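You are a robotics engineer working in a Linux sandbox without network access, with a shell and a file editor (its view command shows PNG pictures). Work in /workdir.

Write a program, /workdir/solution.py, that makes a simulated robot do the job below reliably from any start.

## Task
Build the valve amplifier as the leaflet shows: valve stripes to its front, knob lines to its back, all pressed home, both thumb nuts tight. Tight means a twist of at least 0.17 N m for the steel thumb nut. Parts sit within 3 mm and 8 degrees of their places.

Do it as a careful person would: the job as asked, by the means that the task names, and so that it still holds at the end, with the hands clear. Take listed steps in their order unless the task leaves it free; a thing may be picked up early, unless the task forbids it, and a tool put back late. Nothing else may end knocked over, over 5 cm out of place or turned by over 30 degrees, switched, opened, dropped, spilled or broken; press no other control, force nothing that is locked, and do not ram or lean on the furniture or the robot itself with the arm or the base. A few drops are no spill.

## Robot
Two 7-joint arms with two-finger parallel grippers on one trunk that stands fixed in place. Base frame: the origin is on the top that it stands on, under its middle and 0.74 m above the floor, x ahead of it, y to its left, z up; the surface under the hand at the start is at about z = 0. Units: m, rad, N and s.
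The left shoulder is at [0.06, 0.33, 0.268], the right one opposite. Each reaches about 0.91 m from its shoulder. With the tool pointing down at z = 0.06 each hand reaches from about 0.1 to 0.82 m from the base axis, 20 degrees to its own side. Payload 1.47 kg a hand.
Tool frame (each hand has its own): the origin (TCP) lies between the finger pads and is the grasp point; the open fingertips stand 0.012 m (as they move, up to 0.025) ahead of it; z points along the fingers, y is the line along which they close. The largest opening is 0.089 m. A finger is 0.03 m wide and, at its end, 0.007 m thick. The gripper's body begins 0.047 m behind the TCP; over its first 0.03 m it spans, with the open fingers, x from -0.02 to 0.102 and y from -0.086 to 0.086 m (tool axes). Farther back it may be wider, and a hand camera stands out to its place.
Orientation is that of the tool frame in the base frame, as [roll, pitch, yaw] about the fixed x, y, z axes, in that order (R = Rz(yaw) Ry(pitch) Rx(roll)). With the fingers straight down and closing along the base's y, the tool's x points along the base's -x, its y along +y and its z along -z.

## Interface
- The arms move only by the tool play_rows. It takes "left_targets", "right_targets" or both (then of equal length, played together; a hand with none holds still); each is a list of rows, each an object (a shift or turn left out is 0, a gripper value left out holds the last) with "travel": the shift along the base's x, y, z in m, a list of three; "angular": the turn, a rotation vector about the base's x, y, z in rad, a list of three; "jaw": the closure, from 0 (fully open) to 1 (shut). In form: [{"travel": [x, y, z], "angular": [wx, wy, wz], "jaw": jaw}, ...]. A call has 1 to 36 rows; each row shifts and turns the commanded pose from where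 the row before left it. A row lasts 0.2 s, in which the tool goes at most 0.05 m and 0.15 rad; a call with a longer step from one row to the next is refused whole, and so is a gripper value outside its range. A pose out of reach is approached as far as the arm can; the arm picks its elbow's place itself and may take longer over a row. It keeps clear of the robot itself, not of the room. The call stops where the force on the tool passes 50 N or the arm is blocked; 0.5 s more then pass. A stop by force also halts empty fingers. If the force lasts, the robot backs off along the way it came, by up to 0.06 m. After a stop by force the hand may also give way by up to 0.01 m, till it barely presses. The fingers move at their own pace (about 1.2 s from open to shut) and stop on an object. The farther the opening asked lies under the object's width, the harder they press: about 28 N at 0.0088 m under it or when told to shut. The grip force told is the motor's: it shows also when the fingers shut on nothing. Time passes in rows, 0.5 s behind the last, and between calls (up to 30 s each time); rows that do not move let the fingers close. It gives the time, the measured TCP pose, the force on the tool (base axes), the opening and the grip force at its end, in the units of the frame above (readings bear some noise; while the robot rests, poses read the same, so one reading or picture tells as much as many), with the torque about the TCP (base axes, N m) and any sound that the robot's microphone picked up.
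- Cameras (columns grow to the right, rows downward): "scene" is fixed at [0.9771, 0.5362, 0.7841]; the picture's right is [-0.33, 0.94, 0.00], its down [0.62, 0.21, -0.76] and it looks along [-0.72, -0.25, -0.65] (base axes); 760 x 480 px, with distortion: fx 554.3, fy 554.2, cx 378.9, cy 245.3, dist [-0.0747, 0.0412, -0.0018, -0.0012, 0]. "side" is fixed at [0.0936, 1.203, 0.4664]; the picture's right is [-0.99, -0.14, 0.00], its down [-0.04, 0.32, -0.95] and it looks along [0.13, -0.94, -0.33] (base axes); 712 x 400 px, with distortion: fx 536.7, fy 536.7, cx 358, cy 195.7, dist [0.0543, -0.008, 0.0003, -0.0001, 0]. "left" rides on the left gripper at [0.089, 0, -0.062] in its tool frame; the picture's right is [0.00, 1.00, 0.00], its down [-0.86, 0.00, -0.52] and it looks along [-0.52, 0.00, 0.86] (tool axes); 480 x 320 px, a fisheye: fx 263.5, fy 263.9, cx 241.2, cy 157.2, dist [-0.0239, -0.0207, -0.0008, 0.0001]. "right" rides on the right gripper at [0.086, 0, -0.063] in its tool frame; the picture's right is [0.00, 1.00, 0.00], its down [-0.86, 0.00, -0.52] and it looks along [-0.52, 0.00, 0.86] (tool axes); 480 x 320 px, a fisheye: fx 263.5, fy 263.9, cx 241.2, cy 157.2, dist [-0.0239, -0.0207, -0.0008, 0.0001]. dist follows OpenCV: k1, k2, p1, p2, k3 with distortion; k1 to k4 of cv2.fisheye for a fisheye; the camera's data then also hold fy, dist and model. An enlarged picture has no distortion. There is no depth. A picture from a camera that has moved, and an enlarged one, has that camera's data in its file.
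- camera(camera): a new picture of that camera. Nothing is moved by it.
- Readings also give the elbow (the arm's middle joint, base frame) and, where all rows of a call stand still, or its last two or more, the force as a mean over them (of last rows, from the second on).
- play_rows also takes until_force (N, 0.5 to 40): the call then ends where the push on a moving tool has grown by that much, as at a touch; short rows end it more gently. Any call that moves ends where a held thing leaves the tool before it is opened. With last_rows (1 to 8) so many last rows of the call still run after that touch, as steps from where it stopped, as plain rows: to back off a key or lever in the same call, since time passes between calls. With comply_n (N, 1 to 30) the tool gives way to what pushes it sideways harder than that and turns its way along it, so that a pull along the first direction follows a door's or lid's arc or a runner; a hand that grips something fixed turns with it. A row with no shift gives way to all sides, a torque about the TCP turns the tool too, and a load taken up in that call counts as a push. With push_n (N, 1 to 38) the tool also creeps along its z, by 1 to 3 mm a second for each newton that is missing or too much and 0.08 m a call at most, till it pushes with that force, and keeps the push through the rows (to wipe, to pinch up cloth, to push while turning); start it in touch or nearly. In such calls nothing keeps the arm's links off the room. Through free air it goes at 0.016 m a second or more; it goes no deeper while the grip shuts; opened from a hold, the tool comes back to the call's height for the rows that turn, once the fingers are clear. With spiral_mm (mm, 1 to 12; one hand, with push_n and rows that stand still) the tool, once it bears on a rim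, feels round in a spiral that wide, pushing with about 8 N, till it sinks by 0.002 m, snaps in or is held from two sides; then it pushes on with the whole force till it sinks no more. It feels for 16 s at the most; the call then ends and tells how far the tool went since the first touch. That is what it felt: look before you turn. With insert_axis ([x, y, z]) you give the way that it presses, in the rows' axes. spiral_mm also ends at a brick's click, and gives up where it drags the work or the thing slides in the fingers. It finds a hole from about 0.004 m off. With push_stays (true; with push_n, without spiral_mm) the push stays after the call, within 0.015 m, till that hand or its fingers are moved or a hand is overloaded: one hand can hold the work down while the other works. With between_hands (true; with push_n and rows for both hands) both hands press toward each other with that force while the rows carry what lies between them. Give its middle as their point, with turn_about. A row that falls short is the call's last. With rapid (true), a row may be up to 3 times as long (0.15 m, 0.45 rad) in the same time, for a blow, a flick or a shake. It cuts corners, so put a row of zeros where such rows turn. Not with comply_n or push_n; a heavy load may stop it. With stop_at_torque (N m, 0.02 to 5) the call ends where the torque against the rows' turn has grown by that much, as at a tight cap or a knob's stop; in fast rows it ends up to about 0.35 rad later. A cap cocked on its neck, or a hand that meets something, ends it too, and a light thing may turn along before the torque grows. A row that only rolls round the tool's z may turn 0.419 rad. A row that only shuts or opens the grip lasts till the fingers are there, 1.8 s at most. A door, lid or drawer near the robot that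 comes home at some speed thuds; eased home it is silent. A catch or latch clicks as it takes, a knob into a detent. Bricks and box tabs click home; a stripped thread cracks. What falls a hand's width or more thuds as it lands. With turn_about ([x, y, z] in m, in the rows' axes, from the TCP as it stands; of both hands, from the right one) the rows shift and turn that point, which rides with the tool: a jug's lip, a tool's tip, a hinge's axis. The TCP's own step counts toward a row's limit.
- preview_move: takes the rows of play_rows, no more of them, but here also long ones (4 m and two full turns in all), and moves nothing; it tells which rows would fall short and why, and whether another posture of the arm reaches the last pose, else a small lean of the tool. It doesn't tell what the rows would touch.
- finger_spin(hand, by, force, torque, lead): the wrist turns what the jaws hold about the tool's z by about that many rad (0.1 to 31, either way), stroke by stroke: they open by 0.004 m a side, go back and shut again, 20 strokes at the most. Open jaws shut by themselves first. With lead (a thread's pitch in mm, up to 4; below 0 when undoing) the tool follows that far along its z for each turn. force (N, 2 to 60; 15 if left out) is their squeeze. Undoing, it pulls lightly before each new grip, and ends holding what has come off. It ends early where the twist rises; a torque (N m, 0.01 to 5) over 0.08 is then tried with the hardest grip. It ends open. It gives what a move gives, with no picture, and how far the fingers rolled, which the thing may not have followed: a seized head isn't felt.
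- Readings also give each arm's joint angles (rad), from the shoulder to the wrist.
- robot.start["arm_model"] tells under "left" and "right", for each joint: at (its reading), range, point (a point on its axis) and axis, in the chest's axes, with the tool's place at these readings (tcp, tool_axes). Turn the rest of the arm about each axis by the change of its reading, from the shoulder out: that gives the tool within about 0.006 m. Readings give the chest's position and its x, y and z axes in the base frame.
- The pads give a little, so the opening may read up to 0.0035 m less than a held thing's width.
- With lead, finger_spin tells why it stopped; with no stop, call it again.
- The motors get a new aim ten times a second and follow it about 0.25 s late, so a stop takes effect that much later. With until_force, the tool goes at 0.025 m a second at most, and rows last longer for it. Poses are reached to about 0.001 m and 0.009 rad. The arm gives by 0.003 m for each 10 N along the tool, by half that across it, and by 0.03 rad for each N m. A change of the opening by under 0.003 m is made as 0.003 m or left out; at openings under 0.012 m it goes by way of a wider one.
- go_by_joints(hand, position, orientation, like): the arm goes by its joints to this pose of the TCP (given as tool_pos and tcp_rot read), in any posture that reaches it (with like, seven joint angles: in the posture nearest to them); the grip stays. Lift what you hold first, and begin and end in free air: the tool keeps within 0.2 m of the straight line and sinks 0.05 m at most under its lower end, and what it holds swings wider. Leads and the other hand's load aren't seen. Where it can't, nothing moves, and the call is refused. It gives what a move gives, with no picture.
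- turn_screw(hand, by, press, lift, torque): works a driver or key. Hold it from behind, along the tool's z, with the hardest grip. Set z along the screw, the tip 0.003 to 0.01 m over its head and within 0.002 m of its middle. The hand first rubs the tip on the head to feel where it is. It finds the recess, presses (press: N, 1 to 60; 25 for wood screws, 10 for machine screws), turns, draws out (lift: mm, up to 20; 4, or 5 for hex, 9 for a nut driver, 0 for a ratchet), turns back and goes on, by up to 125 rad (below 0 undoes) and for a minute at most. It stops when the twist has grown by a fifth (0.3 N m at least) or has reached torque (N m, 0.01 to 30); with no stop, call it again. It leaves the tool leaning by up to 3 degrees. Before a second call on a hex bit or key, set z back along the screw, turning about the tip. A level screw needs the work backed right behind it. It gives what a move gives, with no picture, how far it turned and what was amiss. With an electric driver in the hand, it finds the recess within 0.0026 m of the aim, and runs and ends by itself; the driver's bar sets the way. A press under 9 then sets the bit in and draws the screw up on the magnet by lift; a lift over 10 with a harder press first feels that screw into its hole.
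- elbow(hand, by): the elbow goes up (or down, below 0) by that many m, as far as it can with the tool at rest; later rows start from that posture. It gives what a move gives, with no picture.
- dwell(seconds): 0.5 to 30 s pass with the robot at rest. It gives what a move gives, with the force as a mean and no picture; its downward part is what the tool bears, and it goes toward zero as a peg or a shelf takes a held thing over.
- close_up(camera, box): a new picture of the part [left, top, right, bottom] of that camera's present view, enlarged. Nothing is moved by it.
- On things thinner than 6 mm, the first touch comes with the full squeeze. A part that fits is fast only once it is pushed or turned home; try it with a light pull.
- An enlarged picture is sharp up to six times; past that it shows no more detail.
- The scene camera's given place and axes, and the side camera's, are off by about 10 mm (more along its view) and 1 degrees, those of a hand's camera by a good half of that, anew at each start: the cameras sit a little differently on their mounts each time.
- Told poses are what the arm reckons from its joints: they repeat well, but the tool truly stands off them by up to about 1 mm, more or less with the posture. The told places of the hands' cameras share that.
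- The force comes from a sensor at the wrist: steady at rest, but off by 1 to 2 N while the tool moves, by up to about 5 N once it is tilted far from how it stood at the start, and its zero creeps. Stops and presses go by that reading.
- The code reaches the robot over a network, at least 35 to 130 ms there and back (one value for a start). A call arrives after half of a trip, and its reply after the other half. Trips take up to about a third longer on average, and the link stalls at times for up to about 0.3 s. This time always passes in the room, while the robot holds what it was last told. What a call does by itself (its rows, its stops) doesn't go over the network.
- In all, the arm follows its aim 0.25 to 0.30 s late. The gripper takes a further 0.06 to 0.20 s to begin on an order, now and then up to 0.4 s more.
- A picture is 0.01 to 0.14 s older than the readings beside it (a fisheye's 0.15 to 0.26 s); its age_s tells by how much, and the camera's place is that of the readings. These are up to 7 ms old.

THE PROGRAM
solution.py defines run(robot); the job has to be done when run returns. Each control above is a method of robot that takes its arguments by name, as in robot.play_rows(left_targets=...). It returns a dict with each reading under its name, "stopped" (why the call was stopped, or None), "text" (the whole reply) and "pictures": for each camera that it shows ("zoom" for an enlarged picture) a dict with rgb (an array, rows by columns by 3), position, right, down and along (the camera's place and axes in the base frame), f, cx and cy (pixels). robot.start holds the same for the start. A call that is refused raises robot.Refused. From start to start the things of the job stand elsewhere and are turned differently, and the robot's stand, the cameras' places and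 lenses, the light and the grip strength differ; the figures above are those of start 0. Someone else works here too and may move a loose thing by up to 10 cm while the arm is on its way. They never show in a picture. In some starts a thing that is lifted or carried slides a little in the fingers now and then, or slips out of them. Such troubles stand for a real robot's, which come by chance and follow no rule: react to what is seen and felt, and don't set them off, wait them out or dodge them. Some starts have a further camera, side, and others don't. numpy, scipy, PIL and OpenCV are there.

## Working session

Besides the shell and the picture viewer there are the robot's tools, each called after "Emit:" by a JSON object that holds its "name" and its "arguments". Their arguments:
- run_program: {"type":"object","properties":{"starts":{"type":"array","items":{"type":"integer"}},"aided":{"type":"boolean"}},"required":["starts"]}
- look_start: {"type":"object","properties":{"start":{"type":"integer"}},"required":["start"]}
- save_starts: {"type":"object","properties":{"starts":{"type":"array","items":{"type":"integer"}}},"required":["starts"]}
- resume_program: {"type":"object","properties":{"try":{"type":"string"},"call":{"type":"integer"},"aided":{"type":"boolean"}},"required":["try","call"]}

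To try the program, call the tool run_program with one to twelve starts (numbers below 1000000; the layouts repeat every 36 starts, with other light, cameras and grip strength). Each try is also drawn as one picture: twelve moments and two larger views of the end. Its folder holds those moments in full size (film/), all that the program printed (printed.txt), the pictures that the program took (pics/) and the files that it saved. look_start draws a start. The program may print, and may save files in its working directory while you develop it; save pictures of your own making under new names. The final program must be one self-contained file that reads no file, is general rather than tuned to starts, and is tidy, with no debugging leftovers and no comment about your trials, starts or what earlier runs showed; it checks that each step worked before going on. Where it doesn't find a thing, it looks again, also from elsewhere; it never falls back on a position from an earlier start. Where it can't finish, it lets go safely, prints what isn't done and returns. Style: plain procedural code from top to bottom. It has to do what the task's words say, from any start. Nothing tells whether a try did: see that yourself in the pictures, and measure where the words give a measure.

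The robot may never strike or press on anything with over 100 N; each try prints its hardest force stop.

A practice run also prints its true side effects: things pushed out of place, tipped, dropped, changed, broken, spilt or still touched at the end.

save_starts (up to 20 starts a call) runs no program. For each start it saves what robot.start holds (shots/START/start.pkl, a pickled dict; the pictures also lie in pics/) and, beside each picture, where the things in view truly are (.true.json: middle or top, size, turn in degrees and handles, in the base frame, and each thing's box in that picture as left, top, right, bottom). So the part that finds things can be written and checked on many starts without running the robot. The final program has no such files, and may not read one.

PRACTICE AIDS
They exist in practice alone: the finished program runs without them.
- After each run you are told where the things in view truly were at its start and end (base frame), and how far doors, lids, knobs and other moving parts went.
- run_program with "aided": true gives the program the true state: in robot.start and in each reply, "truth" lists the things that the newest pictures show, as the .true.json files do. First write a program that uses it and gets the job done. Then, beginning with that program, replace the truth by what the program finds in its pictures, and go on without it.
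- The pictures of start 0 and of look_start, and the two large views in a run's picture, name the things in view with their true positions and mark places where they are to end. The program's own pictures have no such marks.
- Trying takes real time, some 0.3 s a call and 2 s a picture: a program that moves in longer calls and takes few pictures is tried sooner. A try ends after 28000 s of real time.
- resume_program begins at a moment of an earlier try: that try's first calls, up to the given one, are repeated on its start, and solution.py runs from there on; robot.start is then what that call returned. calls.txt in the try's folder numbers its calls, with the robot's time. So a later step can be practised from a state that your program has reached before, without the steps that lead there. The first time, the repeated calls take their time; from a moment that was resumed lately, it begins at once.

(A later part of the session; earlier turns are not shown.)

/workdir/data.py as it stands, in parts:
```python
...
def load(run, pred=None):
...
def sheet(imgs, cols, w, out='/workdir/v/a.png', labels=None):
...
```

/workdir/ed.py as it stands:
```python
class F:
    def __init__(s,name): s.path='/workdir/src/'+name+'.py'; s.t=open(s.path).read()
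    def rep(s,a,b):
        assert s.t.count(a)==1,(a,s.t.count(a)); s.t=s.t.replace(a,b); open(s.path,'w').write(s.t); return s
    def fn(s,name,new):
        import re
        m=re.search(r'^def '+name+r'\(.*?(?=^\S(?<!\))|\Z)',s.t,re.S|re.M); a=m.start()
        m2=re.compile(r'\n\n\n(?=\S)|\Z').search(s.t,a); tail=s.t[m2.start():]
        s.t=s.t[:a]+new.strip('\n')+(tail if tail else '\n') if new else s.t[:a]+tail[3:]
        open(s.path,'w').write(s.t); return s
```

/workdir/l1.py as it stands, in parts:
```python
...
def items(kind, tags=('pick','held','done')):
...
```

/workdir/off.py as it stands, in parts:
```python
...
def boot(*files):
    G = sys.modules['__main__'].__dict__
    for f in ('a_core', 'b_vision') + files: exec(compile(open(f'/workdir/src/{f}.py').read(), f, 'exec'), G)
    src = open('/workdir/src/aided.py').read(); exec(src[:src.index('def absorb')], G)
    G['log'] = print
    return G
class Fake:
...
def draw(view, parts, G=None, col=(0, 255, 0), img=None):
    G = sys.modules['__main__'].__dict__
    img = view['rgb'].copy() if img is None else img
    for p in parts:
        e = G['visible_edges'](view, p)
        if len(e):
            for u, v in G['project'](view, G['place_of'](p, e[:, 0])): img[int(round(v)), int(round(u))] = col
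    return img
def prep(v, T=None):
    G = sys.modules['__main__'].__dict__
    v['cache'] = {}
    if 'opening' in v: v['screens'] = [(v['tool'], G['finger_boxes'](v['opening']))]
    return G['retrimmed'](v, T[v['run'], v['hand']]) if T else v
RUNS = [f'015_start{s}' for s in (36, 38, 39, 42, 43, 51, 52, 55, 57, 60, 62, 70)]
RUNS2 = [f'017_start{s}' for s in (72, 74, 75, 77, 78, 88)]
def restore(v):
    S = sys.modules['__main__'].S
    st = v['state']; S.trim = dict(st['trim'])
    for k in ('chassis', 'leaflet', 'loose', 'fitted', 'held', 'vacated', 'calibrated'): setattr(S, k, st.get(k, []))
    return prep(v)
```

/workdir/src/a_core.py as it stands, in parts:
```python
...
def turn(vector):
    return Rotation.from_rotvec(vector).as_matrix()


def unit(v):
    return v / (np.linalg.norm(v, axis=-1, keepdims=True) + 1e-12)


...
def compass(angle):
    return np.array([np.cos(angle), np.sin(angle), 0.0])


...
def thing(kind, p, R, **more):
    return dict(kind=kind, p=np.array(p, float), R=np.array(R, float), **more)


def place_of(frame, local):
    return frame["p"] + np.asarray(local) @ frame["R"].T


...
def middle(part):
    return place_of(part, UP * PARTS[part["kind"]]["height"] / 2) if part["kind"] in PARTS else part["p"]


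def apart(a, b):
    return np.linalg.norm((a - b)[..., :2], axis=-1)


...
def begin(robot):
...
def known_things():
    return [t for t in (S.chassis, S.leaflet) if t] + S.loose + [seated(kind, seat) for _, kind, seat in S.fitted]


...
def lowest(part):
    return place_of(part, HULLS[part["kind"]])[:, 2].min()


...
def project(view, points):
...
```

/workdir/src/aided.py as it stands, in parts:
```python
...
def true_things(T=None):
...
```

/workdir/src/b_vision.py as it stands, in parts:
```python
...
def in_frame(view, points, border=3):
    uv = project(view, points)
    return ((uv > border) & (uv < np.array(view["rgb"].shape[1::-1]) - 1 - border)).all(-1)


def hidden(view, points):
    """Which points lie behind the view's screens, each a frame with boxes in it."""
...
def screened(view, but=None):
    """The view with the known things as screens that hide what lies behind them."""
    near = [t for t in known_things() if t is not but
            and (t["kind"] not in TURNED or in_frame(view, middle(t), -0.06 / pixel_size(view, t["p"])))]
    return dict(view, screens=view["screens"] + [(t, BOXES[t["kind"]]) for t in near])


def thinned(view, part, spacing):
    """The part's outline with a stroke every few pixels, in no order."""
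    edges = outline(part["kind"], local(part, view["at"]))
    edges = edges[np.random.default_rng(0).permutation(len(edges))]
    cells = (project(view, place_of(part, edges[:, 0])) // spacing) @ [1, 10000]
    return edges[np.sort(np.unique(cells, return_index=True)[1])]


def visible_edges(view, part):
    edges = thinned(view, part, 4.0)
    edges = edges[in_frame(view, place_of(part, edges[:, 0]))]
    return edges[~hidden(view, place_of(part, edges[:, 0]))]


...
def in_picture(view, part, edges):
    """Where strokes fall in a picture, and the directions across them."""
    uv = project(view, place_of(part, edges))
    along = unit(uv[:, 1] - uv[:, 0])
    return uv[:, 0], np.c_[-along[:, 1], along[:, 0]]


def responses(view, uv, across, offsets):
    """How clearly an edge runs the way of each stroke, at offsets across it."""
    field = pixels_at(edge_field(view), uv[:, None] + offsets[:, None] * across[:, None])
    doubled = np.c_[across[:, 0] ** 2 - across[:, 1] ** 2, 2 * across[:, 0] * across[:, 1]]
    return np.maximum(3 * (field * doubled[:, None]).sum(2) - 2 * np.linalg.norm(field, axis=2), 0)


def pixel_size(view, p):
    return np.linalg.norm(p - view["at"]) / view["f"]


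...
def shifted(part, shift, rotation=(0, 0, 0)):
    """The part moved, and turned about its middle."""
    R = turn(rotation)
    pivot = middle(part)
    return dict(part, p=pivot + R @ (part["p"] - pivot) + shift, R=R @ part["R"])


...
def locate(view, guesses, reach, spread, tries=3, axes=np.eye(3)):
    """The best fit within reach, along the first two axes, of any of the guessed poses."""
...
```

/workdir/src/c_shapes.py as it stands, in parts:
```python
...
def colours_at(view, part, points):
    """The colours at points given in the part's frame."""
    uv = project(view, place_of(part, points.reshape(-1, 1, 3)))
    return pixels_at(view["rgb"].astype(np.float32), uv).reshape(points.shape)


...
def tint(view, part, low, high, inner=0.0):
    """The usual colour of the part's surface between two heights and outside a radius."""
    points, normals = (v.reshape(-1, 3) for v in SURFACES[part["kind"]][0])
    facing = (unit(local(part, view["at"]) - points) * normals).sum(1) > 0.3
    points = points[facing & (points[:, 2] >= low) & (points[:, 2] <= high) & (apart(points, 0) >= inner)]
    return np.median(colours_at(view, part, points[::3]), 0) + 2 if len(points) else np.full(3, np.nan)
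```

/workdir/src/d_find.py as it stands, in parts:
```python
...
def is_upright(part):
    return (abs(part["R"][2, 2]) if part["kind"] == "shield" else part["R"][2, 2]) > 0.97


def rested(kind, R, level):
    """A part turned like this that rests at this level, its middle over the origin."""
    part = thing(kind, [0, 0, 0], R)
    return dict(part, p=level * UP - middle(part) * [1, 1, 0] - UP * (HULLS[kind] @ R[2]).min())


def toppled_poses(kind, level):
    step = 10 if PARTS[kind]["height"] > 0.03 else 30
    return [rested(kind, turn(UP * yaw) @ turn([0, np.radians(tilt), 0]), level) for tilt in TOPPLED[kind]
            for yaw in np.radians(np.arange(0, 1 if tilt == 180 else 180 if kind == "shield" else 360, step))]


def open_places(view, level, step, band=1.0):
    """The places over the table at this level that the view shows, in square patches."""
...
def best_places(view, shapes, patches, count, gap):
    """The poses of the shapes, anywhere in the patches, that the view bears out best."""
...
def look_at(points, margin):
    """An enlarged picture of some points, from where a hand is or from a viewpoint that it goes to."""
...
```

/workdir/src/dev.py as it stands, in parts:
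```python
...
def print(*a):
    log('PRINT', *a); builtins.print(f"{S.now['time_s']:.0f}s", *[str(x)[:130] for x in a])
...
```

View /workdir/start0/pics/000_scene.png

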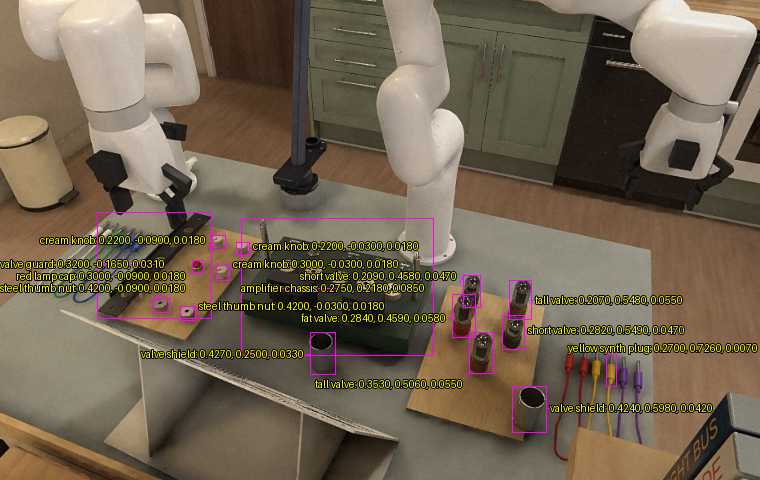

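```bash
cd /workdir && cp -r src old/src_017 && cat > e1.py <<'EOF'
from ed import F
b=F('b_vision')
b.fn('agreement','''
def agreement(view, part):
    """The share of the outline that the picture bears out: in all (score) and in its weakest direction (proof)."""
    edges = visible_edges(view, part)
    if len(edges) < 20:
        return dict(score=0.0, proof=0.0)
    uv, across = in_picture(view, part, edges)
    slack = max(1.0, 0.0003 / pixel_size(view, part["p"]))
    borne = responses(view, uv, across, np.linspace(-slack, slack, 5)).max(1)
    weights = np.array([(across @ compass(a)[:2]) ** 6 for a in np.arange(6) * np.pi / 6])
    return dict(score=float(borne.mean()), proof=float((weights @ borne / (weights.sum(1) + 1)).min()))
''')
b.rep('return dict(best, score=agreement(view, best))','return dict(best, **agreement(view, best))')
b.rep('default=dict(guesses[0], score=0.0))','default=dict(guesses[0], score=0.0, proof=0.0))')
EOF
python e1.py && cat > r10.py <<'EOF'
from off import *
boot('c_shapes','d_find','e_work')
T=pickle.load(open('trims.pkl','rb'))
from collections import defaultdict
out=defaultdict(list)
def colours(v,f):
    h=PARTS[f['kind']]['height']; light=max(np.median(v['rgb'][::8,::8]),65)
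    b={'knob':(0,h,.003),'cap':(.01,.0165,0),'nut':(0.004,h,.005),'shield':(0,h,.019)}.get(f['kind'],(h-.009,h,0))
    c=tint(v,f,*b); return [c[0]/c[1],c[2]/c[1],c[1]/light]
for run in RUNS+RUNS2:
    begin(Fake(run))
    for v in load(run,lambda d:d['dist'] is None and d.get('truth') and ('examine' in d.get('stack',()) or (isinstance(d.get('tag'),tuple) and d['tag'][0]=='pick'))):
        v=restore(v) if run in RUNS2 else prep(v,T)
        TT=true_things(v['truth']); S.loose=[t for t in TT if t['kind'] in PARTS]; S.fitted=[]; S.chassis=([t for t in TT if t['kind']=='chassis']+[None])[0]; S.leaflet=None
        if not S.loose: continue
        t=min(S.loose,key=lambda t:apart(middle(t),v['tool']['p']))
        if apart(middle(t),v['tool']['p'])>.025 or t['kind']=='guard': continue
        sv=screened(v,t)
        for kind in next(g for g in RIVALS if t['kind'] in g):
          for top in (False,True):
            ok=kind==t['kind'] and top==(t['tilt']>30)
            if top and not ok and PARTS[kind]['height']>.03: continue
            lev=t['p'][2] if t['tilt']<30 else middle(t)[2]-PARTS[t['kind']]['radius']
            G=[shifted(s,middle(t)*[1,1,0]) for s in (toppled_poses(kind,lev) if top else [rested(kind,np.eye(3),lev)])]
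            tilt=.1 if top else .02
            f=locate(sv,G,.014,[.002,.002,.004,tilt,tilt,max(tilt,.03)])
            out[kind+'T'*top,'ok' if ok else 'is '+t['kind']+'T'*(t['tilt']>30)].append([f['score'],f['proof'],1000*(lowest(f)-lev)]+colours(v,f))
pickle.dump(dict(out),open('ex.pkl','wb'))
for k,a in sorted(out.items(),key=str):
    a=np.array(a); n=len(a)
    print(k,n,' | '.join(nm+' '+' '.join('%.2f'%q for q in np.nanpercentile(a[:,i],[0,50,100] if i!=1 else [0,5,50,100])) for i,nm in enumerate(('sc','pr','dz','r/g','b/g','g/l'))))
EOF
time python r10.py 2>&1 | grep -v Warn | tail -40
```

```text
('capT', 'is knob') 54 sc 0.34 0.46 0.54 | pr 0.23 0.26 0.38 0.47 | dz -7.17 1.80 13.30 | r/g 1.03 1.23 1.31 | b/g 0.60 0.65 0.79 | g/l 1.13 1.41 1.59
('capT', 'is nut') 27 sc 0.32 0.43 0.56 | pr 0.18 0.19 0.31 0.45 | dz -8.45 -4.17 1.46 | r/g nan nan nan | b/g nan nan nan | g/l nan nan nan
('fat', 'is shield') 22 sc 0.19 0.22 0.32 | pr 0.13 0.13 0.17 0.27 | dz -6.49 1.02 8.17 | r/g 1.00 1.05 1.31 | b/g 0.55 0.80 0.91 | g/l 0.21 0.34 0.42
('fat', 'is shieldT') 1 sc 0.12 0.12 0.12 | pr 0.07 0.07 0.07 0.07 | dz -0.07 -0.07 -0.07 | r/g 1.31 1.31 1.31 | b/g 0.60 0.60 0.60 | g/l 0.63 0.63 0.63
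('fat', 'is short') 112 sc 0.21 0.27 0.30 | pr 0.16 0.20 0.24 0.28 | dz -2.84 -0.96 1.51 | r/g 0.94 1.00 2.54 | b/g 0.54 0.89 0.95 | g/l 0.39 1.12 1.85
('fat', 'is tall') 69 sc 0.27 0.34 0.43 | pr 0.22 0.24 0.29 0.40 | dz -7.17 -3.07 2.70 | r/g 0.99 1.09 1.21 | b/g 0.74 0.79 0.88 | g/l 0.35 0.54 0.71
('fat', 'is tallT') 1 sc 0.16 0.16 0.16 | pr 0.08 0.08 0.08 0.08 | dz 0.30 0.30 0.30 | r/g 1.06 1.06 1.06 | b/g 0.92 0.92 0.92 | g/l 0.46 0.46 0.46
('fat', 'ok') 28 sc 0.37 0.52 0.57 | pr 0.35 0.37 0.46 0.54 | dz -0.21 0.88 1.59 | r/g 1.02 1.08 1.18 | b/g 0.77 0.82 0.92 | g/l 0.41 0.49 0.78
('knob', 'is cap') 16 sc 0.20 0.25 0.37 | pr 0.09 0.10 0.19 0.29 | dz -11.81 -8.45 0.29 | r/g 1.40 1.63 2.03 | b/g 0.59 0.63 0.71 | g/l 0.51 0.70 0.87
('knob', 'is nut') 27 sc 0.29 0.35 0.43 | pr 0.13 0.17 0.30 0.37 | dz -6.32 5.49 8.37 | r/g 0.99 1.07 1.20 | b/g 0.77 0.88 0.95 | g/l 0.71 1.16 2.30
('knob', 'ok') 54 sc 0.59 0.65 0.72 | pr 0.51 0.53 0.58 0.68 | dz -3.65 0.42 2.01 | r/g 1.03 1.13 1.21 | b/g 0.69 0.75 0.82 | g/l 0.98 1.35 1.96
('knobT', 'is cap') 16 sc 0.26 0.30 0.34 | pr 0.17 0.18 0.21 0.29 | dz -8.61 -2.62 1.53 | r/g 1.35 1.51 1.82 | b/g 0.59 0.65 0.74 | g/l 0.58 0.81 0.89
('knobT', 'is knob') 54 sc 0.35 0.46 0.51 | pr 0.13 0.13 0.17 0.29 | dz -8.81 -0.34 1.93 | r/g 1.03 1.14 1.22 | b/g 0.68 0.75 0.84 | g/l 0.98 1.38 2.16
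('knobT', 'is nut') 27 sc 0.44 0.52 0.63 | pr 0.31 0.32 0.43 0.54 | dz -16.72 -15.18 -10.32 | r/g 0.99 1.06 1.19 | b/g 0.82 0.90 0.97 | g/l 0.71 1.24 2.50
('nut', 'is cap') 16 sc 0.20 0.23 0.30 | pr 0.10 0.11 0.15 0.19 | dz -7.83 -4.21 7.00 | r/g 1.31 1.48 1.89 | b/g 0.59 0.62 0.72 | g/l 0.51 0.78 0.95
('nut', 'is knob') 54 sc 0.34 0.45 0.63 | pr 0.27 0.31 0.39 0.52 | dz -10.72 -7.74 7.41 | r/g 1.03 1.14 1.22 | b/g 0.69 0.74 0.81 | g/l 0.97 1.36 2.24
('nut', 'ok') 27 sc 0.50 0.61 0.71 | pr 0.36 0.39 0.53 0.61 | dz -1.47 -0.99 -0.48 | r/g 0.99 1.07 1.22 | b/g 0.82 0.89 0.98 | g/l 0.72 1.24 2.45
('nutT', 'is cap') 16 sc 0.26 0.30 0.39 | pr 0.20 0.20 0.24 0.27 | dz -16.05 -9.90 -2.35 | r/g 1.41 1.67 2.24 | b/g 0.60 0.64 0.69 | g/l 0.46 0.68 0.81
('nutT', 'is knob') 54 sc 0.32 0.40 0.46 | pr 0.10 0.12 0.15 0.38 | dz -1.85 2.17 8.92 | r/g 1.06 1.16 1.26 | b/g 0.65 0.72 0.80 | g/l 0.98 1.29 1.65
('nutT', 'is nut') 27 sc 0.36 0.47 0.55 | pr 0.24 0.26 0.33 0.42 | dz -4.35 2.60 3.14 | r/g 0.99 1.09 1.31 | b/g 0.79 0.87 0.95 | g/l 0.73 1.21 2.19
('shield', 'is fat') 28 sc 0.21 0.26 0.30 | pr 0.13 0.14 0.18 0.28 | dz -8.96 -3.29 1.24 | r/g 1.27 1.46 1.78 | b/g 0.62 0.69 0.78 | g/l 0.47 0.68 0.91
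('shield', 'is shieldT') 1 sc 0.16 0.16 0.16 | pr 0.11 0.11 0.11 0.11 | dz 2.37 2.37 2.37 | r/g 1.10 1.10 1.10 | b/g 0.81 0.81 0.81 | g/l 0.81 0.81 0.81
('shield', 'is short') 112 sc 0.15 0.19 0.25 | pr 0.07 0.09 0.13 0.21 | dz -10.12 -3.23 4.52 | r/g 1.05 1.18 1.29 | b/g 0.55 0.66 0.80 | g/l 0.48 0.80 1.11
('shield', 'is tall') 69 sc 0.19 0.23 0.28 | pr 0.10 0.12 0.18 0.22 | dz -14.63 -3.04 4.84 | r/g 1.18 1.33 1.46 | b/g 0.57 0.63 0.74 | g/l 0.45 0.68 0.84
('shield', 'is tallT') 1 sc 0.20 0.20 0.20 | pr 0.09 0.09 0.09 0.09 | dz -0.42 -0.42 -0.42 | r/g 1.21 1.21 1.21 | b/g 0.70 0.70 0.70 | g/l 0.72 0.72 0.72
('shield', 'ok') 22 sc 0.53 0.64 0.70 | pr 0.45 0.45 0.58 0.68 | dz -1.94 -0.44 0.33 | r/g 0.97 1.04 1.34 | b/g 0.65 0.86 0.93 | g/l 0.63 0.86 1.30
('shieldT', 'ok') 1 sc 0.56 0.56 0.56 | pr 0.46 0.46 0.46 0.46 | dz -0.16 -0.16 -0.16 | r/g 1.05 1.05 1.05 | b/g 0.88 0.88 0.88 | g/l 1.17 1.17 1.17
('short', 'is fat') 28 sc 0.25 0.32 0.35 | pr 0.19 0.22 0.29 0.33 | dz -8.66 -0.58 0.84 | r/g 0.97 1.12 1.38 | b/g 0.68 0.79 0.88 | g/l 0.37 0.55 0.89
('short', 'is shield') 22 sc 0.15 0.18 0.23 | pr 0.05 0.06 0.13 0.18 | dz -2.63 2.24 9.86 | r/g 0.99 1.07 1.36 | b/g 0.48 0.81 0.88 | g/l 0.19 0.32 0.41
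('short', 'is shieldT') 1 sc 0.10 0.10 0.10 | pr 0.08 0.08 0.08 0.08 | dz 0.38 0.38 0.38 | r/g 1.71 1.71 1.71 | b/g 0.53 0.53 0.53 | g/l 0.40 0.40 0.40
('short', 'is tall') 69 sc 0.30 0.36 0.40 | pr 0.22 0.24 0.30 0.35 | dz 0.22 1.65 15.67 | r/g 0.96 1.11 1.19 | b/g 0.71 0.78 0.91 | g/l 0.35 0.51 0.64
('short', 'is tallT') 1 sc 0.17 0.17 0.17 | pr 0.13 0.13 0.13 0.13 | dz -1.30 -1.30 -1.30 | r/g 1.03 1.03 1.03 | b/g 0.86 0.86 0.86 | g/l 1.29 1.29 1.29
('short', 'ok') 112 sc 0.48 0.58 0.63 | pr 0.37 0.46 0.53 0.60 | dz -1.44 -0.17 0.83 | r/g 1.01 1.05 1.19 | b/g 0.73 0.83 0.90 | g/l 0.39 0.57 0.65
('tall', 'is fat') 28 sc 0.32 0.40 0.44 | pr 0.28 0.29 0.33 0.41 | dz -3.66 -2.31 6.71 | r/g 1.02 1.07 1.18 | b/g 0.77 0.82 0.92 | g/l 0.38 0.48 0.76
('tall', 'is shield') 22 sc 0.23 0.31 0.38 | pr 0.16 0.18 0.27 0.34 | dz -1.14 9.15 12.24 | r/g 0.99 1.06 1.33 | b/g 0.56 0.80 0.90 | g/l 0.22 0.33 0.40
('tall', 'is shieldT') 1 sc 0.16 0.16 0.16 | pr 0.12 0.12 0.12 0.12 | dz -0.57 -0.57 -0.57 | r/g 1.23 1.23 1.23 | b/g 0.73 0.73 0.73 | g/l 0.78 0.78 0.78
('tall', 'is short') 112 sc 0.27 0.34 0.41 | pr 0.19 0.25 0.29 0.37 | dz -19.72 -3.79 -0.51 | r/g 0.95 1.02 2.15 | b/g 0.56 0.87 0.94 | g/l 0.39 1.03 1.43
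('tall', 'is tallT') 1 sc 0.22 0.22 0.22 | pr 0.15 0.15 0.15 0.15 | dz -1.14 -1.14 -1.14 | r/g 1.06 1.06 1.06 | b/g 0.88 0.88 0.88 | g/l 0.42 0.42 0.42
('tall', 'ok') 69 sc 0.46 0.56 0.63 | pr 0.35 0.41 0.51 0.58 | dz -0.78 0.30 1.16 | r/g 1.00 1.09 1.20 | b/g 0.73 0.79 0.88 | g/l 0.32 0.53 0.61
('tallT', 'ok') 1 sc 0.46 0.46 0.46 | pr 0.39 0.39 0.39 0.39 | dz -0.75 -0.75 -0.75 | r/g 1.12 1.12 1.12 | b/g 0.69 0.69 0.69 | g/l 0.71 0.71 0.71
real	2m19.983s
user	2m16.568s
sys	0m1.466s
```

```bash
cd /workdir && cat > e2.py <<'EOF'
from ed import F
b=F('b_vision')
b.rep('''    return dict(score=float(borne.mean()), proof=float((weights @ borne / (weights.sum(1) + 1)).min()))''',
'''    in_view = min(1.0, len(edges) / len(thinned(view, part, 4.0)) / 0.7)
    return dict(score=borne.mean(), proof=in_view * (weights @ borne / (weights.sum(1) + 1)).min())''')
d=F('d_find')
d.rep('''CONVINCING = 0.32
''','''CONVINCING = 0.32
# A band of the surface (from, to, outside a radius), and its least and most red : green, blue : green and brightness.
COLOURS = {
    "knob": ((0.0, 0.018, 0.003), (0.95, 0.6, 0.7), (1.33, 0.92, 9.0)),
    "cap": ((0.01, 0.0165, 0.0), (2.0, 0.0, 0.0), (99.0, 9.0, 9.0)),
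    "nut": ((0.004, 0.017, 0.005), (0.88, 0.65, 0.45), (1.35, 1.15, 9.0)),
    "shield": ((0.0, 0.066, 0.019), (0.88, 0.55, 0.45), (1.45, 1.15, 9.0)),
    **{kind: ((PARTS[kind]["height"] - 0.009, 0.1, 0.0), (0.88, 0.58, 0.2), (1.38, 1.15, 0.95)) for kind in VALVES},
}
''')
d.fn('toppled_poses','''
def resting_poses(kind, toppled, level):
    if not toppled:
        return [rested(kind, np.eye(3), level)]
    step = 10 if PARTS[kind]["height"] > 0.03 else 30
    return [rested(kind, turn(UP * yaw) @ turn([0, np.radians(tilt), 0]), level) for tilt in TOPPLED[kind]
            for yaw in np.radians(np.arange(0, 1 if tilt == 180 else 180 if kind == "shield" else 360, step))]


def rivals(kind):
    return next(group for group in RIVALS if kind in group)


def merit(seen):
    return seen["score"] + seen["proof"]
''')
d.fn('looks_right','''
def looks_right(view, part):
    """Whether the colours are those of the part's kind."""
    if part["kind"] == "chassis":
        keyway, rear, deck = (colours_at(view, part, np.array([[x, y, SOCKET_TOP] for x in SOCKETS])).mean(1) + 1
                              for y in (-0.0135, 0.0135, 0.025))
        return np.median(rear / deck) > 1.3 and np.median(keyway / rear) < 0.85
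    band, least, most = COLOURS[part["kind"]]
    red, green, blue = tint(view, part, *band)
    colour = np.array([red / green, blue / green, green / max(np.median(view["rgb"][::8, ::8]), 65)])
    return bool(((colour > least) & (colour < most)).all())
''')
d.fn('candidates','''
def candidates(views, kinds, toppled, level):
    """Where the enlarged pictures seem to show parts of these kinds."""
    found = []
    for view in (screened(view) for view in views if view["dist"] is None):
        patches = open_places(view, level, 0.004 if toppled else 0.003)
        for kind in kinds:
            for guess in best_places(view, resting_poses(kind, toppled, level), patches, 12, 0.012):
                whole = in_frame(view, place_of(guess, HULLS[kind]), 0).mean() > 0.8
                if whole and guess["score"] > 0.1 and looks_right(view, guess) and not is_taken(guess):
                    part = fit(view, guess, [0.003, 0.003, 0.003] + [0.15 * toppled] * 3, 0.002)
                    found.append(dict(part, score=merit(part) + guess["score"], level=level))
        view["cache"].clear()
    return found
''')
d.fn('is_taken','''
def is_taken(part):
    """Whether a known part is in that place already."""
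    def spine(t):
        return place_of(t, np.linspace(0.2, 0.8, 10)[:, None] * UP * PARTS[t["kind"]]["height"])
    return any(cdist(spine(t), spine(part)).min() < 0.7 * (PARTS[t["kind"]]["radius"] + PARTS[part["kind"]]["radius"])
               for t in known_things() if t["kind"] in COLOURS)
''')
d.rep('''    return abs(u) < 130 and -115 < v < 15 and 0.25 < distance < 0.48 and not hidden(view, target[None] + 0.003 * UP)[0]''',
'''    return (abs(u) < 130 and -115 < v < 15 and 0.25 < distance < 0.48 and apart(target, view["at"]) > 0.25 * distance
            and not hidden(view, target[None] + 0.003 * UP)[0])''')
d.rep('(0.15, 0.45)):','(0.0, 0.22, 0.45)):')
d.fn('missing','''
def shortfall(kind):
    """How many more parts of a kind the leaflet asks for than are known."""
    known = [t["kind"] for t in S.loose + list(S.held.values()) if t] + [step[1] for step in S.fitted]
    return [step[1] for step in STEPS].count(kind) - known.count(kind)


def missing(kind):
    return shortfall(kind) > 0
''')
d.fn('recognise','''
def recognise(view, guess):
    """The part that an enlarged picture shows near the guess, among those that look alike from afar."""
    level, ray = guess["level"], middle(guess) - view["at"]
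    fits = []
    for kind, toppled in product(rivals(guess["kind"]), (False, True)):
        guesses = [shifted(shape, (view["at"] + ray * (middle(shape) - view["at"])[2] / ray[2]) * [1, 1, 0])
                   for shape in resting_poses(kind, toppled, level)]
        seen = locate(view, guesses, 0.018, [0.003, 0.003, 0.0015] + [0.15 * toppled] * 3)
        if abs(lowest(seen) - level) < 0.01 and looks_right(view, seen):
            fits.append(dict(seen, level=level))
    return max(fits, key=merit, default=dict(guess, score=0.0, proof=0.0))
''')
d.fn('take_stock','''
def take_stock(guesses, tries, least=CONVINCING):
    """Has a closer look at the likeliest guesses, and lists the parts that it bears out."""
    barren = []
    for guess in sorted(guesses, key=lambda t: -t["score"]):
        if len(barren) == tries or not any(missing(t["kind"]) for t in guesses):
            return
        alike = rivals(guess["kind"])
        tried = any(t["kind"] in alike and apart(middle(t), middle(guess)) < 0.014 for t in barren)
        if tried or is_taken(guess) or not any(missing(kind) for kind in alike):
            continue
        try:
            part = recognise(screened(look_at(middle(guess), 0.06)), guess)
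        except Setback:
            part = dict(proof=0.0)
        if part["proof"] > least and not is_taken(part):
            S.loose.append(part)
        else:
            barren.append(guess)
''')
EOF
python e2.py && cat > r11.py <<'EOF'
from off import *
boot('c_shapes','d_find','e_work')
T=pickle.load(open('trims.pkl','rb'))
rows=[]
for run in sys.argv[2:]:
    begin(Fake(run))
    V=load(run,lambda d:'take_stock' in d.get('stack',()) or (isinstance(d.get('tag'),tuple) and d['tag'][0]=='near' and d['tag'][1] not in('chassis','guard')))
    if run in RUNS: V=V[::3]
    for v in V:
        TT=true_things(v['truth'])
        if run in RUNS2:
            v=restore(v); c=v['at']+v['axes'][:,2]*(0.025-v['at'][2])/v['axes'][2,2]; S.loose=[t for t in S.loose if t['kind']=='guard']; kinds=('knob','tall')
        else:
            v=prep(v,T); c=v['tag'][2]; S.loose=[]; S.chassis=([t for t in TT if t['kind']=='chassis']+[None])[0]; kinds=(v['tag'][1],)
        for k in kinds:
            t0=time.time(); g=thing(k,c-UP*PARTS[k]['height']/2,np.eye(3),level=.005); f=recognise(screened(v),g)
            near=[t for t in TT if t['kind'] in rivals(k) and np.linalg.norm(np.cross(middle(t)-v['at'],unit(c-v['at'])))<.014]
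            ok=any(t['kind']==f['kind'] and np.linalg.norm(middle(t)-middle(f))<.009 and (t['tilt']<30)==is_upright(f) for t in TT) and f['score']>0
            rows.append(dict(run=run,call=v['call'],part=f,ok=ok,near=[t['kind']+'T'*(t['tilt']>30) for t in near],dt=time.time()-t0))
pickle.dump(rows,open(sys.argv[1],'wb'))
EOF
export OMP_NUM_THREADS=1 OPENBLAS_NUM_THREADS=1
(timeout 560 python r11.py m1.pkl 017_start72 017_start74 017_start75 015_start36 015_start38 015_start39 015_start42 015_start43 015_start51 2>&1 | tail -3) & (timeout 560 python r11.py m2.pkl 017_start77 017_start78 017_start88 015_start52 015_start55 015_start57 015_start60 015_start62 015_start70 2>&1 | tail -3); wait; ls -la m?.pkl
```

```text
-rw-r--r-- 1 agent agent 38848 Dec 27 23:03 m1.pkl
-rw-r--r-- 1 agent agent 61270 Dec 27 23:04 m2.pkl
```

```bash
cd /workdir && cat > r12.py <<'EOF'
from off import *
boot('c_shapes','d_find','e_work')
R=pickle.load(open('m1.pkl','rb'))+pickle.load(open('m2.pkl','rb'))
from collections import defaultdict
G=defaultdict(list)
for r in R:
    f=r['part']
    if r['ok']: G['ok',f['kind'],is_upright(f)].append(f['proof'])
    elif r['near']: print('MISS',r['run'],r['call'],r['near'],'->',f['kind'],is_upright(f),'%.2f %.2f'%(f['score'],f['proof']))
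    elif f['proof']>.24: print('FALSE',r['run'],r['call'],f['kind'],is_upright(f),'%.2f %.2f'%(f['score'],f['proof']),middle(f).round(3))
for k,a in sorted(G.items()): print(k,len(a),np.sort(a)[:6].round(2),np.median(a).round(2))
print(np.mean([r['dt'] for r in R]),len(R))
EOF
python r12.py
```

```text
FALSE 017_start72 45 nut True 0.34 0.27 [0.346 0.496 0.014]
FALSE 017_start72 49 nut True 0.35 0.30 [0.201 0.539 0.014]
FALSE 017_start72 52 nut False 0.36 0.26 [0.196 0.436 0.021]
FALSE 017_start72 53 nut False 0.46 0.25 [0.197 0.435 0.02 ]
MISS 017_start72 60 ['knob'] -> knob True 0.00 0.00
MISS 017_start72 61 ['knob'] -> knob True 0.00 0.00
FALSE 017_start74 44 nut True 0.36 0.32 [0.284 0.535 0.014]
MISS 017_start74 45 ['short'] -> shield False 0.12 0.04
FALSE 017_start74 48 nut True 0.35 0.30 [0.21  0.536 0.014]
FALSE 017_start74 50 nut False 0.36 0.29 [0.205 0.434 0.021]
FALSE 017_start74 58 nut False 0.38 0.29 [0.202 0.436 0.022]
FALSE 017_start74 60 shield False 0.35 0.26 [ 0.428 -0.004  0.025]
MISS 017_start74 63 ['knob'] -> knob True 0.00 0.00
MISS 017_start74 64 ['knob'] -> knob True 0.00 0.00
MISS 017_start74 65 ['knob'] -> knob False 0.82 0.21
MISS 017_start75 46 ['shield'] -> short True 0.00 0.00
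MISS 017_start75 47 ['shield'] -> fat False 0.08 0.01
MISS 017_start75 49 ['shield'] -> short False 0.00 0.00
MISS 017_start75 50 ['shield'] -> shield True 0.00 0.00
MISS 017_start75 51 ['shield'] -> shield True 0.00 0.00
MISS 017_start75 52 ['shield'] -> short True 0.00 0.00
MISS 017_start75 61 ['knob'] -> knob True 0.00 0.00
FALSE 017_start75 74 nut True 0.35 0.30 [0.268 0.444 0.014]
MISS 015_start42 43 ['nut'] -> nut False 0.32 0.28
MISS 015_start42 266 ['nut'] -> nut False 0.32 0.26
MISS 015_start51 48 ['knob'] -> knob False 0.72 0.65
FALSE 017_start77 65 nut True 0.41 0.34 [0.334 0.299 0.013]
FALSE 017_start77 69 nut False 0.32 0.27 [0.262 0.213 0.02 ]
MISS 017_start77 70 ['short'] -> shield True 0.73 0.01
MISS 017_start77 71 ['short'] -> short True 0.00 0.00
MISS 017_start77 72 ['short'] -> shield False 0.09 0.03
MISS 017_start77 87 ['knob'] -> knob True 0.00 0.00
MISS 017_start77 89 ['knob'] -> knob True 0.00 0.00
MISS 017_start77 90 ['knob'] -> knob False 0.77 0.61
FALSE 017_start78 43 nut True 0.29 0.24 [0.354 0.49  0.014]
MISS 017_start78 44 ['tall'] -> shield False 0.19 0.00
FALSE 017_start78 46 nut True 0.32 0.25 [0.208 0.536 0.014]
FALSE 017_start78 48 nut True 0.35 0.29 [0.208 0.445 0.014]
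FALSE 017_start78 52 nut False 0.32 0.28 [0.282 0.445 0.014]
MISS 017_start78 55 ['knob'] -> knob True 0.00 0.00
MISS 017_start78 57 ['knob'] -> knob True 0.00 0.00
MISS 017_start78 59 ['knob'] -> knob True 0.00 0.00
FALSE 017_start88 44 nut True 0.38 0.31 [0.356 0.489 0.014]
FALSE 017_start88 48 nut True 0.29 0.26 [0.211 0.444 0.014]
MISS 017_start88 50 ['short'] -> shield False 0.00 0.00
MISS 017_start88 53 ['nut'] -> nut False 0.69 0.60
MISS 017_start88 59 ['knob'] -> knob True 0.00 0.00
FALSE 017_start88 63 knob False 0.47 0.32 [0.218 0.543 0.015]
MISS 017_start88 70 ['cap'] -> knob True 0.00 0.00
FALSE 017_start88 347 knob False 0.50 0.32 [0.295 0.543 0.015]
FALSE 017_start88 348 knob False 0.45 0.30 [0.29  0.543 0.014]
FALSE 017_start88 349 knob False 0.45 0.29 [0.29  0.543 0.014]
FALSE 017_start88 407 nut True 0.54 0.43 [0.214 0.544 0.011]
FALSE 017_start88 409 nut True 0.53 0.45 [0.214 0.544 0.011]
FALSE 017_start88 410 nut True 0.52 0.40 [0.214 0.544 0.011]
MISS 015_start55 81 ['knob'] -> knob True 0.00 0.00
MISS 015_start55 165 ['short'] -> shield True 0.40 0.34
MISS 015_start55 261 ['nut'] -> knob True 0.00 0.00
MISS 015_start62 39 ['knob'] -> knob False 0.72 0.69
MISS 015_start62 42 ['nut'] -> knob False 0.31 0.28
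MISS 015_start62 78 ['knob'] -> knob True 0.00 0.00
('ok', 'cap', np.True_) 8 [0.36 0.42 0.45 0.47 0.5  0.52] 0.49
('ok', 'fat', np.True_) 4 [0.39 0.39 0.4  0.48] 0.4
('ok', 'knob', np.True_) 34 [0.03 0.13 0.25 0.28 0.53 0.55] 0.61
('ok', 'nut', np.True_) 16 [0.26 0.28 0.29 0.3  0.3  0.31] 0.34
('ok', 'shield', np.False_) 5 [0.41 0.41 0.45 0.48 0.51] 0.45
('ok', 'shield', np.True_) 24 [0.15 0.43 0.44 0.46 0.47 0.47] 0.53
('ok', 'short', np.True_) 23 [0.3  0.35 0.39 0.47 0.49 0.5 ] 0.54
('ok', 'tall', np.False_) 8 [0.27 0.27 0.38 0.41 0.41 0.42] 0.41
('ok', 'tall', np.True_) 16 [0.14 0.39 0.39 0.39 0.4  0.42] 0.44
0.6979991944960362 386
```

```bash
cd /workdir && cat > r13.py <<'EOF'
from off import *
boot('c_shapes','d_find','e_work')
T=pickle.load(open('trims.pkl','rb'))
R=pickle.load(open('m1.pkl','rb'))+pickle.load(open('m2.pkl','rb'))
want=[('015_start51',48),('015_start62',39),('017_start77',90),('017_start74',65),('017_start88',53),('015_start42',43),('015_start62',42),('017_start88',407),('017_start88',347),('017_start77',65),('017_start72',49),('017_start72',60),('017_start78',55),('015_start55',81),('015_start55',165),('015_start55',261),('017_start75',46),('017_start88',70)]
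want+=[(r['run'],r['call']) for r in R if r['ok'] and r['part']['proof']<.31]
ims=[];labs=[]
begin(Fake(RUNS2[0]))
for run in sorted({w[0] for w in want}):
    V={v['call']:v for v in load(run,lambda d:(run,d['call']) in want)}
    for c,v in V.items():
        v=restore(v) if run in RUNS2 else prep(v,T)
        rr=[r for r in R if r['run']==run and r['call']==c]; r=max(rr,key=lambda r:(bool(r['near']),r['part']['score'])); f=r['part']
        im=draw(v,[f]) if f['score']>0 else v['rgb']; u,w=project(v,middle(f)).astype(int); q=170 if PARTS[f['kind']]['height']>.03 else 85
        ims.append(cv2.getRectSubPix(im,(2*q,2*q),(float(u),float(w)))); labs.append(f"{f['kind']}{'T'*(not is_upright(f))} {f['score']:.2f}/{f['proof']:.2f} {run[-2:]} c{c}\n{r['near']} {r['ok']}")
print(len(ims)); sheet(ims[:40],7,190,labels=labs)
EOF
python r13.py
```

```text
33
```

View /workdir/v/a.png

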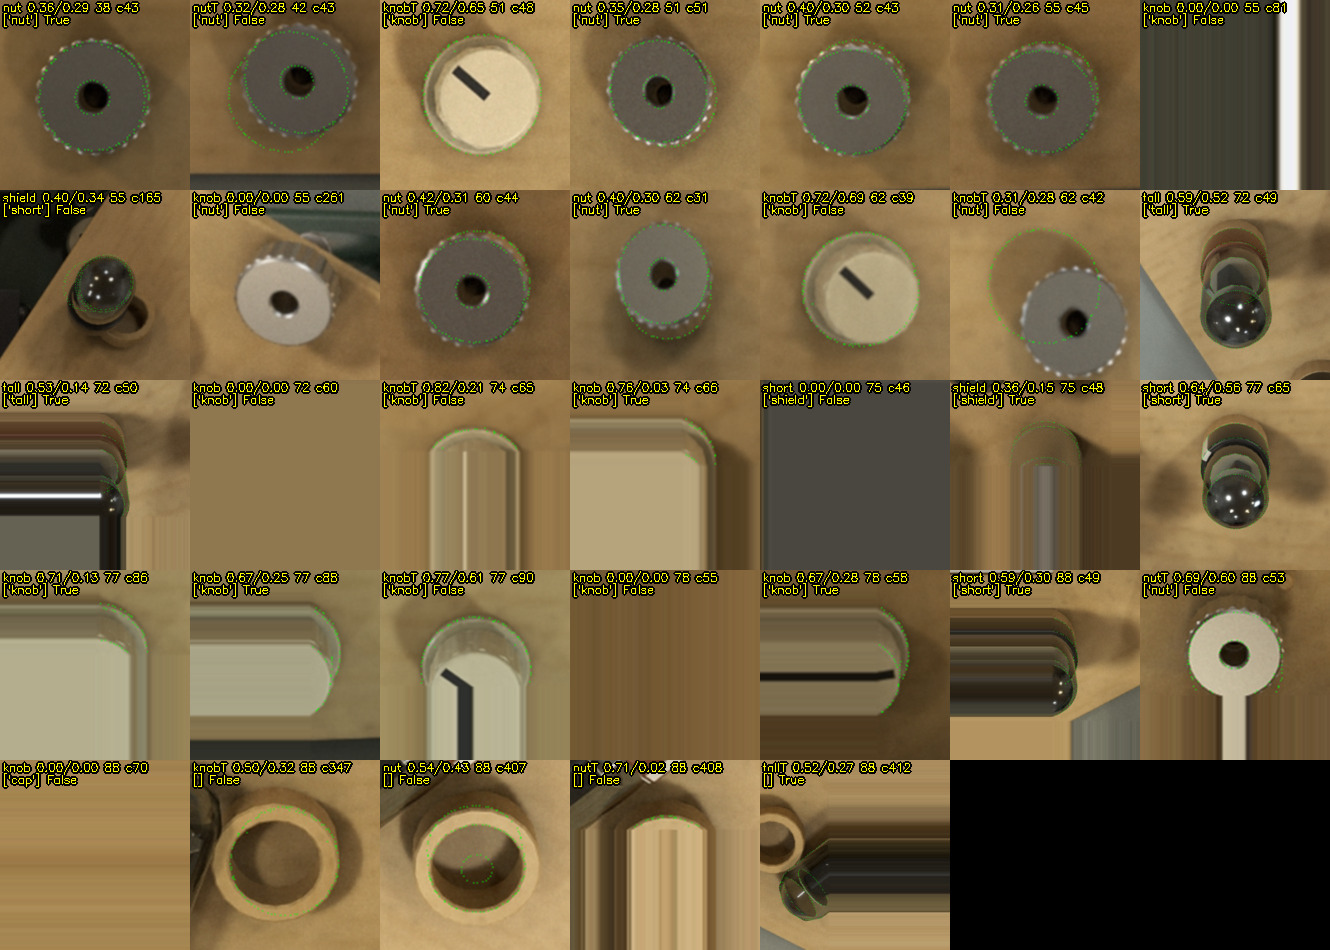

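```bash
cd /workdir && cat > e3.py <<'EOF'
from ed import F
b=F('b_vision')
b.rep('''    """The share of the outline that the picture bears out: in all (score) and in its weakest direction (proof)."""''',
'''    """How the picture bears the outline out: on average (score), in its weakest direction (proof) and in sum."""''')
b.rep('''        return dict(score=0.0, proof=0.0)''','''        return UNSEEN''')
b.rep('''    return dict(score=borne.mean(), proof=in_view * (weights @ borne / (weights.sum(1) + 1)).min())''',
'''    proof = in_view * (weights @ borne / (weights.sum(1) + 1)).min()
    return dict(score=borne.mean(), proof=proof, evidence=(borne - 0.2).sum())''')
b.rep('default=dict(guesses[0], score=0.0, proof=0.0))','default=dict(guesses[0], **UNSEEN))')
b.rep('''# ---------------------------------------------------------------- fitting outlines to pictures

''','''# ---------------------------------------------------------------- fitting outlines to pictures

UNSEEN = dict(score=0.0, proof=0.0, evidence=0.0)


''')
d=F('d_find')
d.fn('merit','')
d.rep('score=merit(part) + guess["score"]','score=part["score"] + part["proof"] + guess["score"]')
d.fn('recognise','''
def recognise(view, guess):
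    """The part that an enlarged picture shows near the guess, among those that look alike from afar."""
    level, ray = guess["level"], middle(guess) - view["at"]

    def in_line(shape, point):
        return shifted(shape, (view["at"] + ray * (point - view["at"])[2] / ray[2]) * [1, 1, 0])

    cup = in_line(thing("cup", UP * BOARD, np.eye(3)), UP * 0.02)
    fits = [dict(locate(view, [cup], 0.018, [0.003, 0.003, 0.0015, 0, 0, 0]), proof=0.0)]
    for kind, toppled in product(rivals(guess["kind"]), (False, True)):
        guesses = [in_line(shape, middle(shape)) for shape in resting_poses(kind, toppled, level)]
        seen = locate(view, guesses, 0.018, [0.003, 0.003, 0.0015] + [0.15 * toppled] * 3)
        if abs(lowest(seen) - level) < 0.01 and looks_right(view, seen):
            fits.append(dict(seen, level=level))
    return max(fits, key=lambda t: t["evidence"])


def is_proven(part):
    """A nut's knurled rim shows less clearly than the other outlines."""
    return part["proof"] > CONVINCING * (0.75 if part["kind"] == "nut" else 1.0)
''')
d.rep('def take_stock(guesses, tries, least=CONVINCING):','def take_stock(guesses, tries):')
d.rep('''            part = dict(proof=0.0)
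        if part["proof"] > least and not is_taken(part):''','''            part = dict(guess, **UNSEEN)
        if is_proven(part) and not is_taken(part):''')
EOF
python e3.py && cat > r11.py <<'EOF'
from off import *
boot('c_shapes','d_find','e_work')
T=pickle.load(open('trims.pkl','rb'))
rows=[]; rng=np.random.default_rng(0)
for run in sys.argv[2:]:
    begin(Fake(run))
    V=load(run,lambda d:'take_stock' in d.get('stack',()) or 'examine' in d.get('stack',()) or (isinstance(d.get('tag'),tuple) and (d['tag'][0]=='pick' or d['tag'][0]=='near') and d['tag'][1] not in('chassis','guard')))
    if run in RUNS: V=V[::2]
    for v in V:
        TT=true_things(v['truth']); v=restore(v) if run in RUNS2 else prep(v,T)
        S.chassis=([t for t in TT if t['kind']=='chassis']+[S.chassis])[0]; S.fitted=[]; S.loose=[]
        c=v['at']+v['axes'][:,2]*(0.025-v['at'][2])/v['axes'][2,2]
        P=[t for t in TT if t['kind'] in COLOURS and middle(t)[2]<.062 and in_frame(v,place_of(t,HULLS[t['kind']]),0).all()]
        P=sorted(P,key=lambda t:np.linalg.norm(project(v,middle(t))-240))[:1]
        G=[(t,dict(thing(t['kind'],middle(t)-UP*PARTS[t['kind']]['height']/2+rng.normal(0,.002,3)*[1,1,0],np.eye(3)),level=.005)) for t in P]
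        if run in RUNS2 and v['at'][2]>.25: G+=[(None,thing(k,c-UP*PARTS[k]['height']/2,np.eye(3),level=.005)) for k in ('knob','tall')]
        for t,g in G:
            S.loose=[o for o in TT if o['kind'] in PARTS and o is not t]
            t0=time.time(); f=recognise(screened(v),g)
            if t is None and (f['kind']=='cup' or is_taken(f)): continue
            ok=t is not None and t['kind']==f['kind'] and np.linalg.norm(middle(t)-middle(f))<.009 and (t['tilt']<30)==is_upright(f)
            rows.append(dict(run=run,call=v['call'],part=f,ok=ok,near=t and [t['kind']+'T'*(t['tilt']>30)],close=v['at'][2]<.25,dt=time.time()-t0))
pickle.dump(rows,open(sys.argv[1],'wb'))
EOF
sed -i "s/G\['ok',f\['kind'\],is_upright(f)\]/G['ok',f['kind'],bool(is_upright(f)),bool(r['close'])]/" r12.py
export OMP_NUM_THREADS=1 OPENBLAS_NUM_THREADS=1
(timeout 570 python r11.py m1.pkl 017_start72 017_start74 017_start75 015_start36 015_start38 015_start39 015_start42 015_start43 015_start51 2>&1 | tail -3) & (timeout 570 python r11.py m2.pkl 017_start77 017_start78 017_start88 015_start52 015_start55 015_start57 015_start60 015_start62 015_start70 2>&1 | tail -3); wait; python r12.py
```

```text
MISS 017_start72 60 ['nut'] -> nut False 0.44 0.29
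MISS 017_start74 357 ['nut'] -> cup True 0.00 0.00
MISS 015_start39 43 ['nut'] -> nut False 0.42 0.37
MISS 015_start55 262 ['nut'] -> cup True 0.00 0.00
MISS 015_start62 80 ['knob'] -> cup True 0.00 0.00
('ok', 'cap', True, False) 11 [0.38 0.41 0.43 0.43 0.45 0.45] 0.45
('ok', 'cap', True, True) 8 [0.49 0.5  0.53 0.53 0.53 0.54] 0.53
('ok', 'fat', True, False) 11 [0.39 0.39 0.4  0.41 0.44 0.44] 0.44
('ok', 'fat', True, True) 23 [0.36 0.38 0.38 0.38 0.4  0.41] 0.44
('ok', 'knob', True, False) 51 [0.52 0.52 0.53 0.54 0.55 0.55] 0.61
('ok', 'knob', True, True) 39 [0.5  0.51 0.52 0.53 0.53 0.54] 0.56
('ok', 'nut', False, False) 1 [0.36] 0.36
('ok', 'nut', True, False) 31 [0.26 0.26 0.27 0.27 0.28 0.28] 0.35
('ok', 'nut', True, True) 16 [0.36 0.38 0.41 0.41 0.42 0.43] 0.5
('ok', 'shield', False, False) 6 [0.4  0.41 0.43 0.45 0.49 0.54] 0.44
('ok', 'shield', False, True) 1 [0.46] 0.46
('ok', 'shield', True, False) 31 [0.36 0.43 0.44 0.46 0.47 0.47] 0.52
('ok', 'shield', True, True) 15 [0.44 0.45 0.46 0.47 0.51 0.53] 0.55
('ok', 'short', True, False) 34 [0.39 0.45 0.48 0.49 0.49 0.5 ] 0.53
('ok', 'short', True, True) 101 [0.39 0.45 0.46 0.46 0.47 0.47] 0.53
('ok', 'tall', False, False) 6 [0.37 0.4  0.41 0.41 0.41 0.49] 0.41
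('ok', 'tall', False, True) 1 [0.38] 0.38
('ok', 'tall', True, False) 24 [0.32 0.39 0.41 0.41 0.42 0.42] 0.46
('ok', 'tall', True, True) 60 [0.35 0.37 0.37 0.4  0.41 0.41] 0.5
1.0165763891729198 532
```

```bash
cd /workdir && python - <<'EOF'
import re
s=open('r13.py').read()
s=re.sub(r"want=\[\('015_start51.*\nwant\+=.*\n","want=[(r['run'],r['call']) for r in R if r['near'] and not r['ok']]\n",s)
s=s.replace("sheet(ims[:40],7,190,labels=labs)","sheet(ims[:40],5,260,labels=labs)").replace("q=170 if PARTS[f['kind']]['height']>.03 else 85","q=140")
open('r13.py','w').write(s)
EOF
python r13.py
```

```text
5
```

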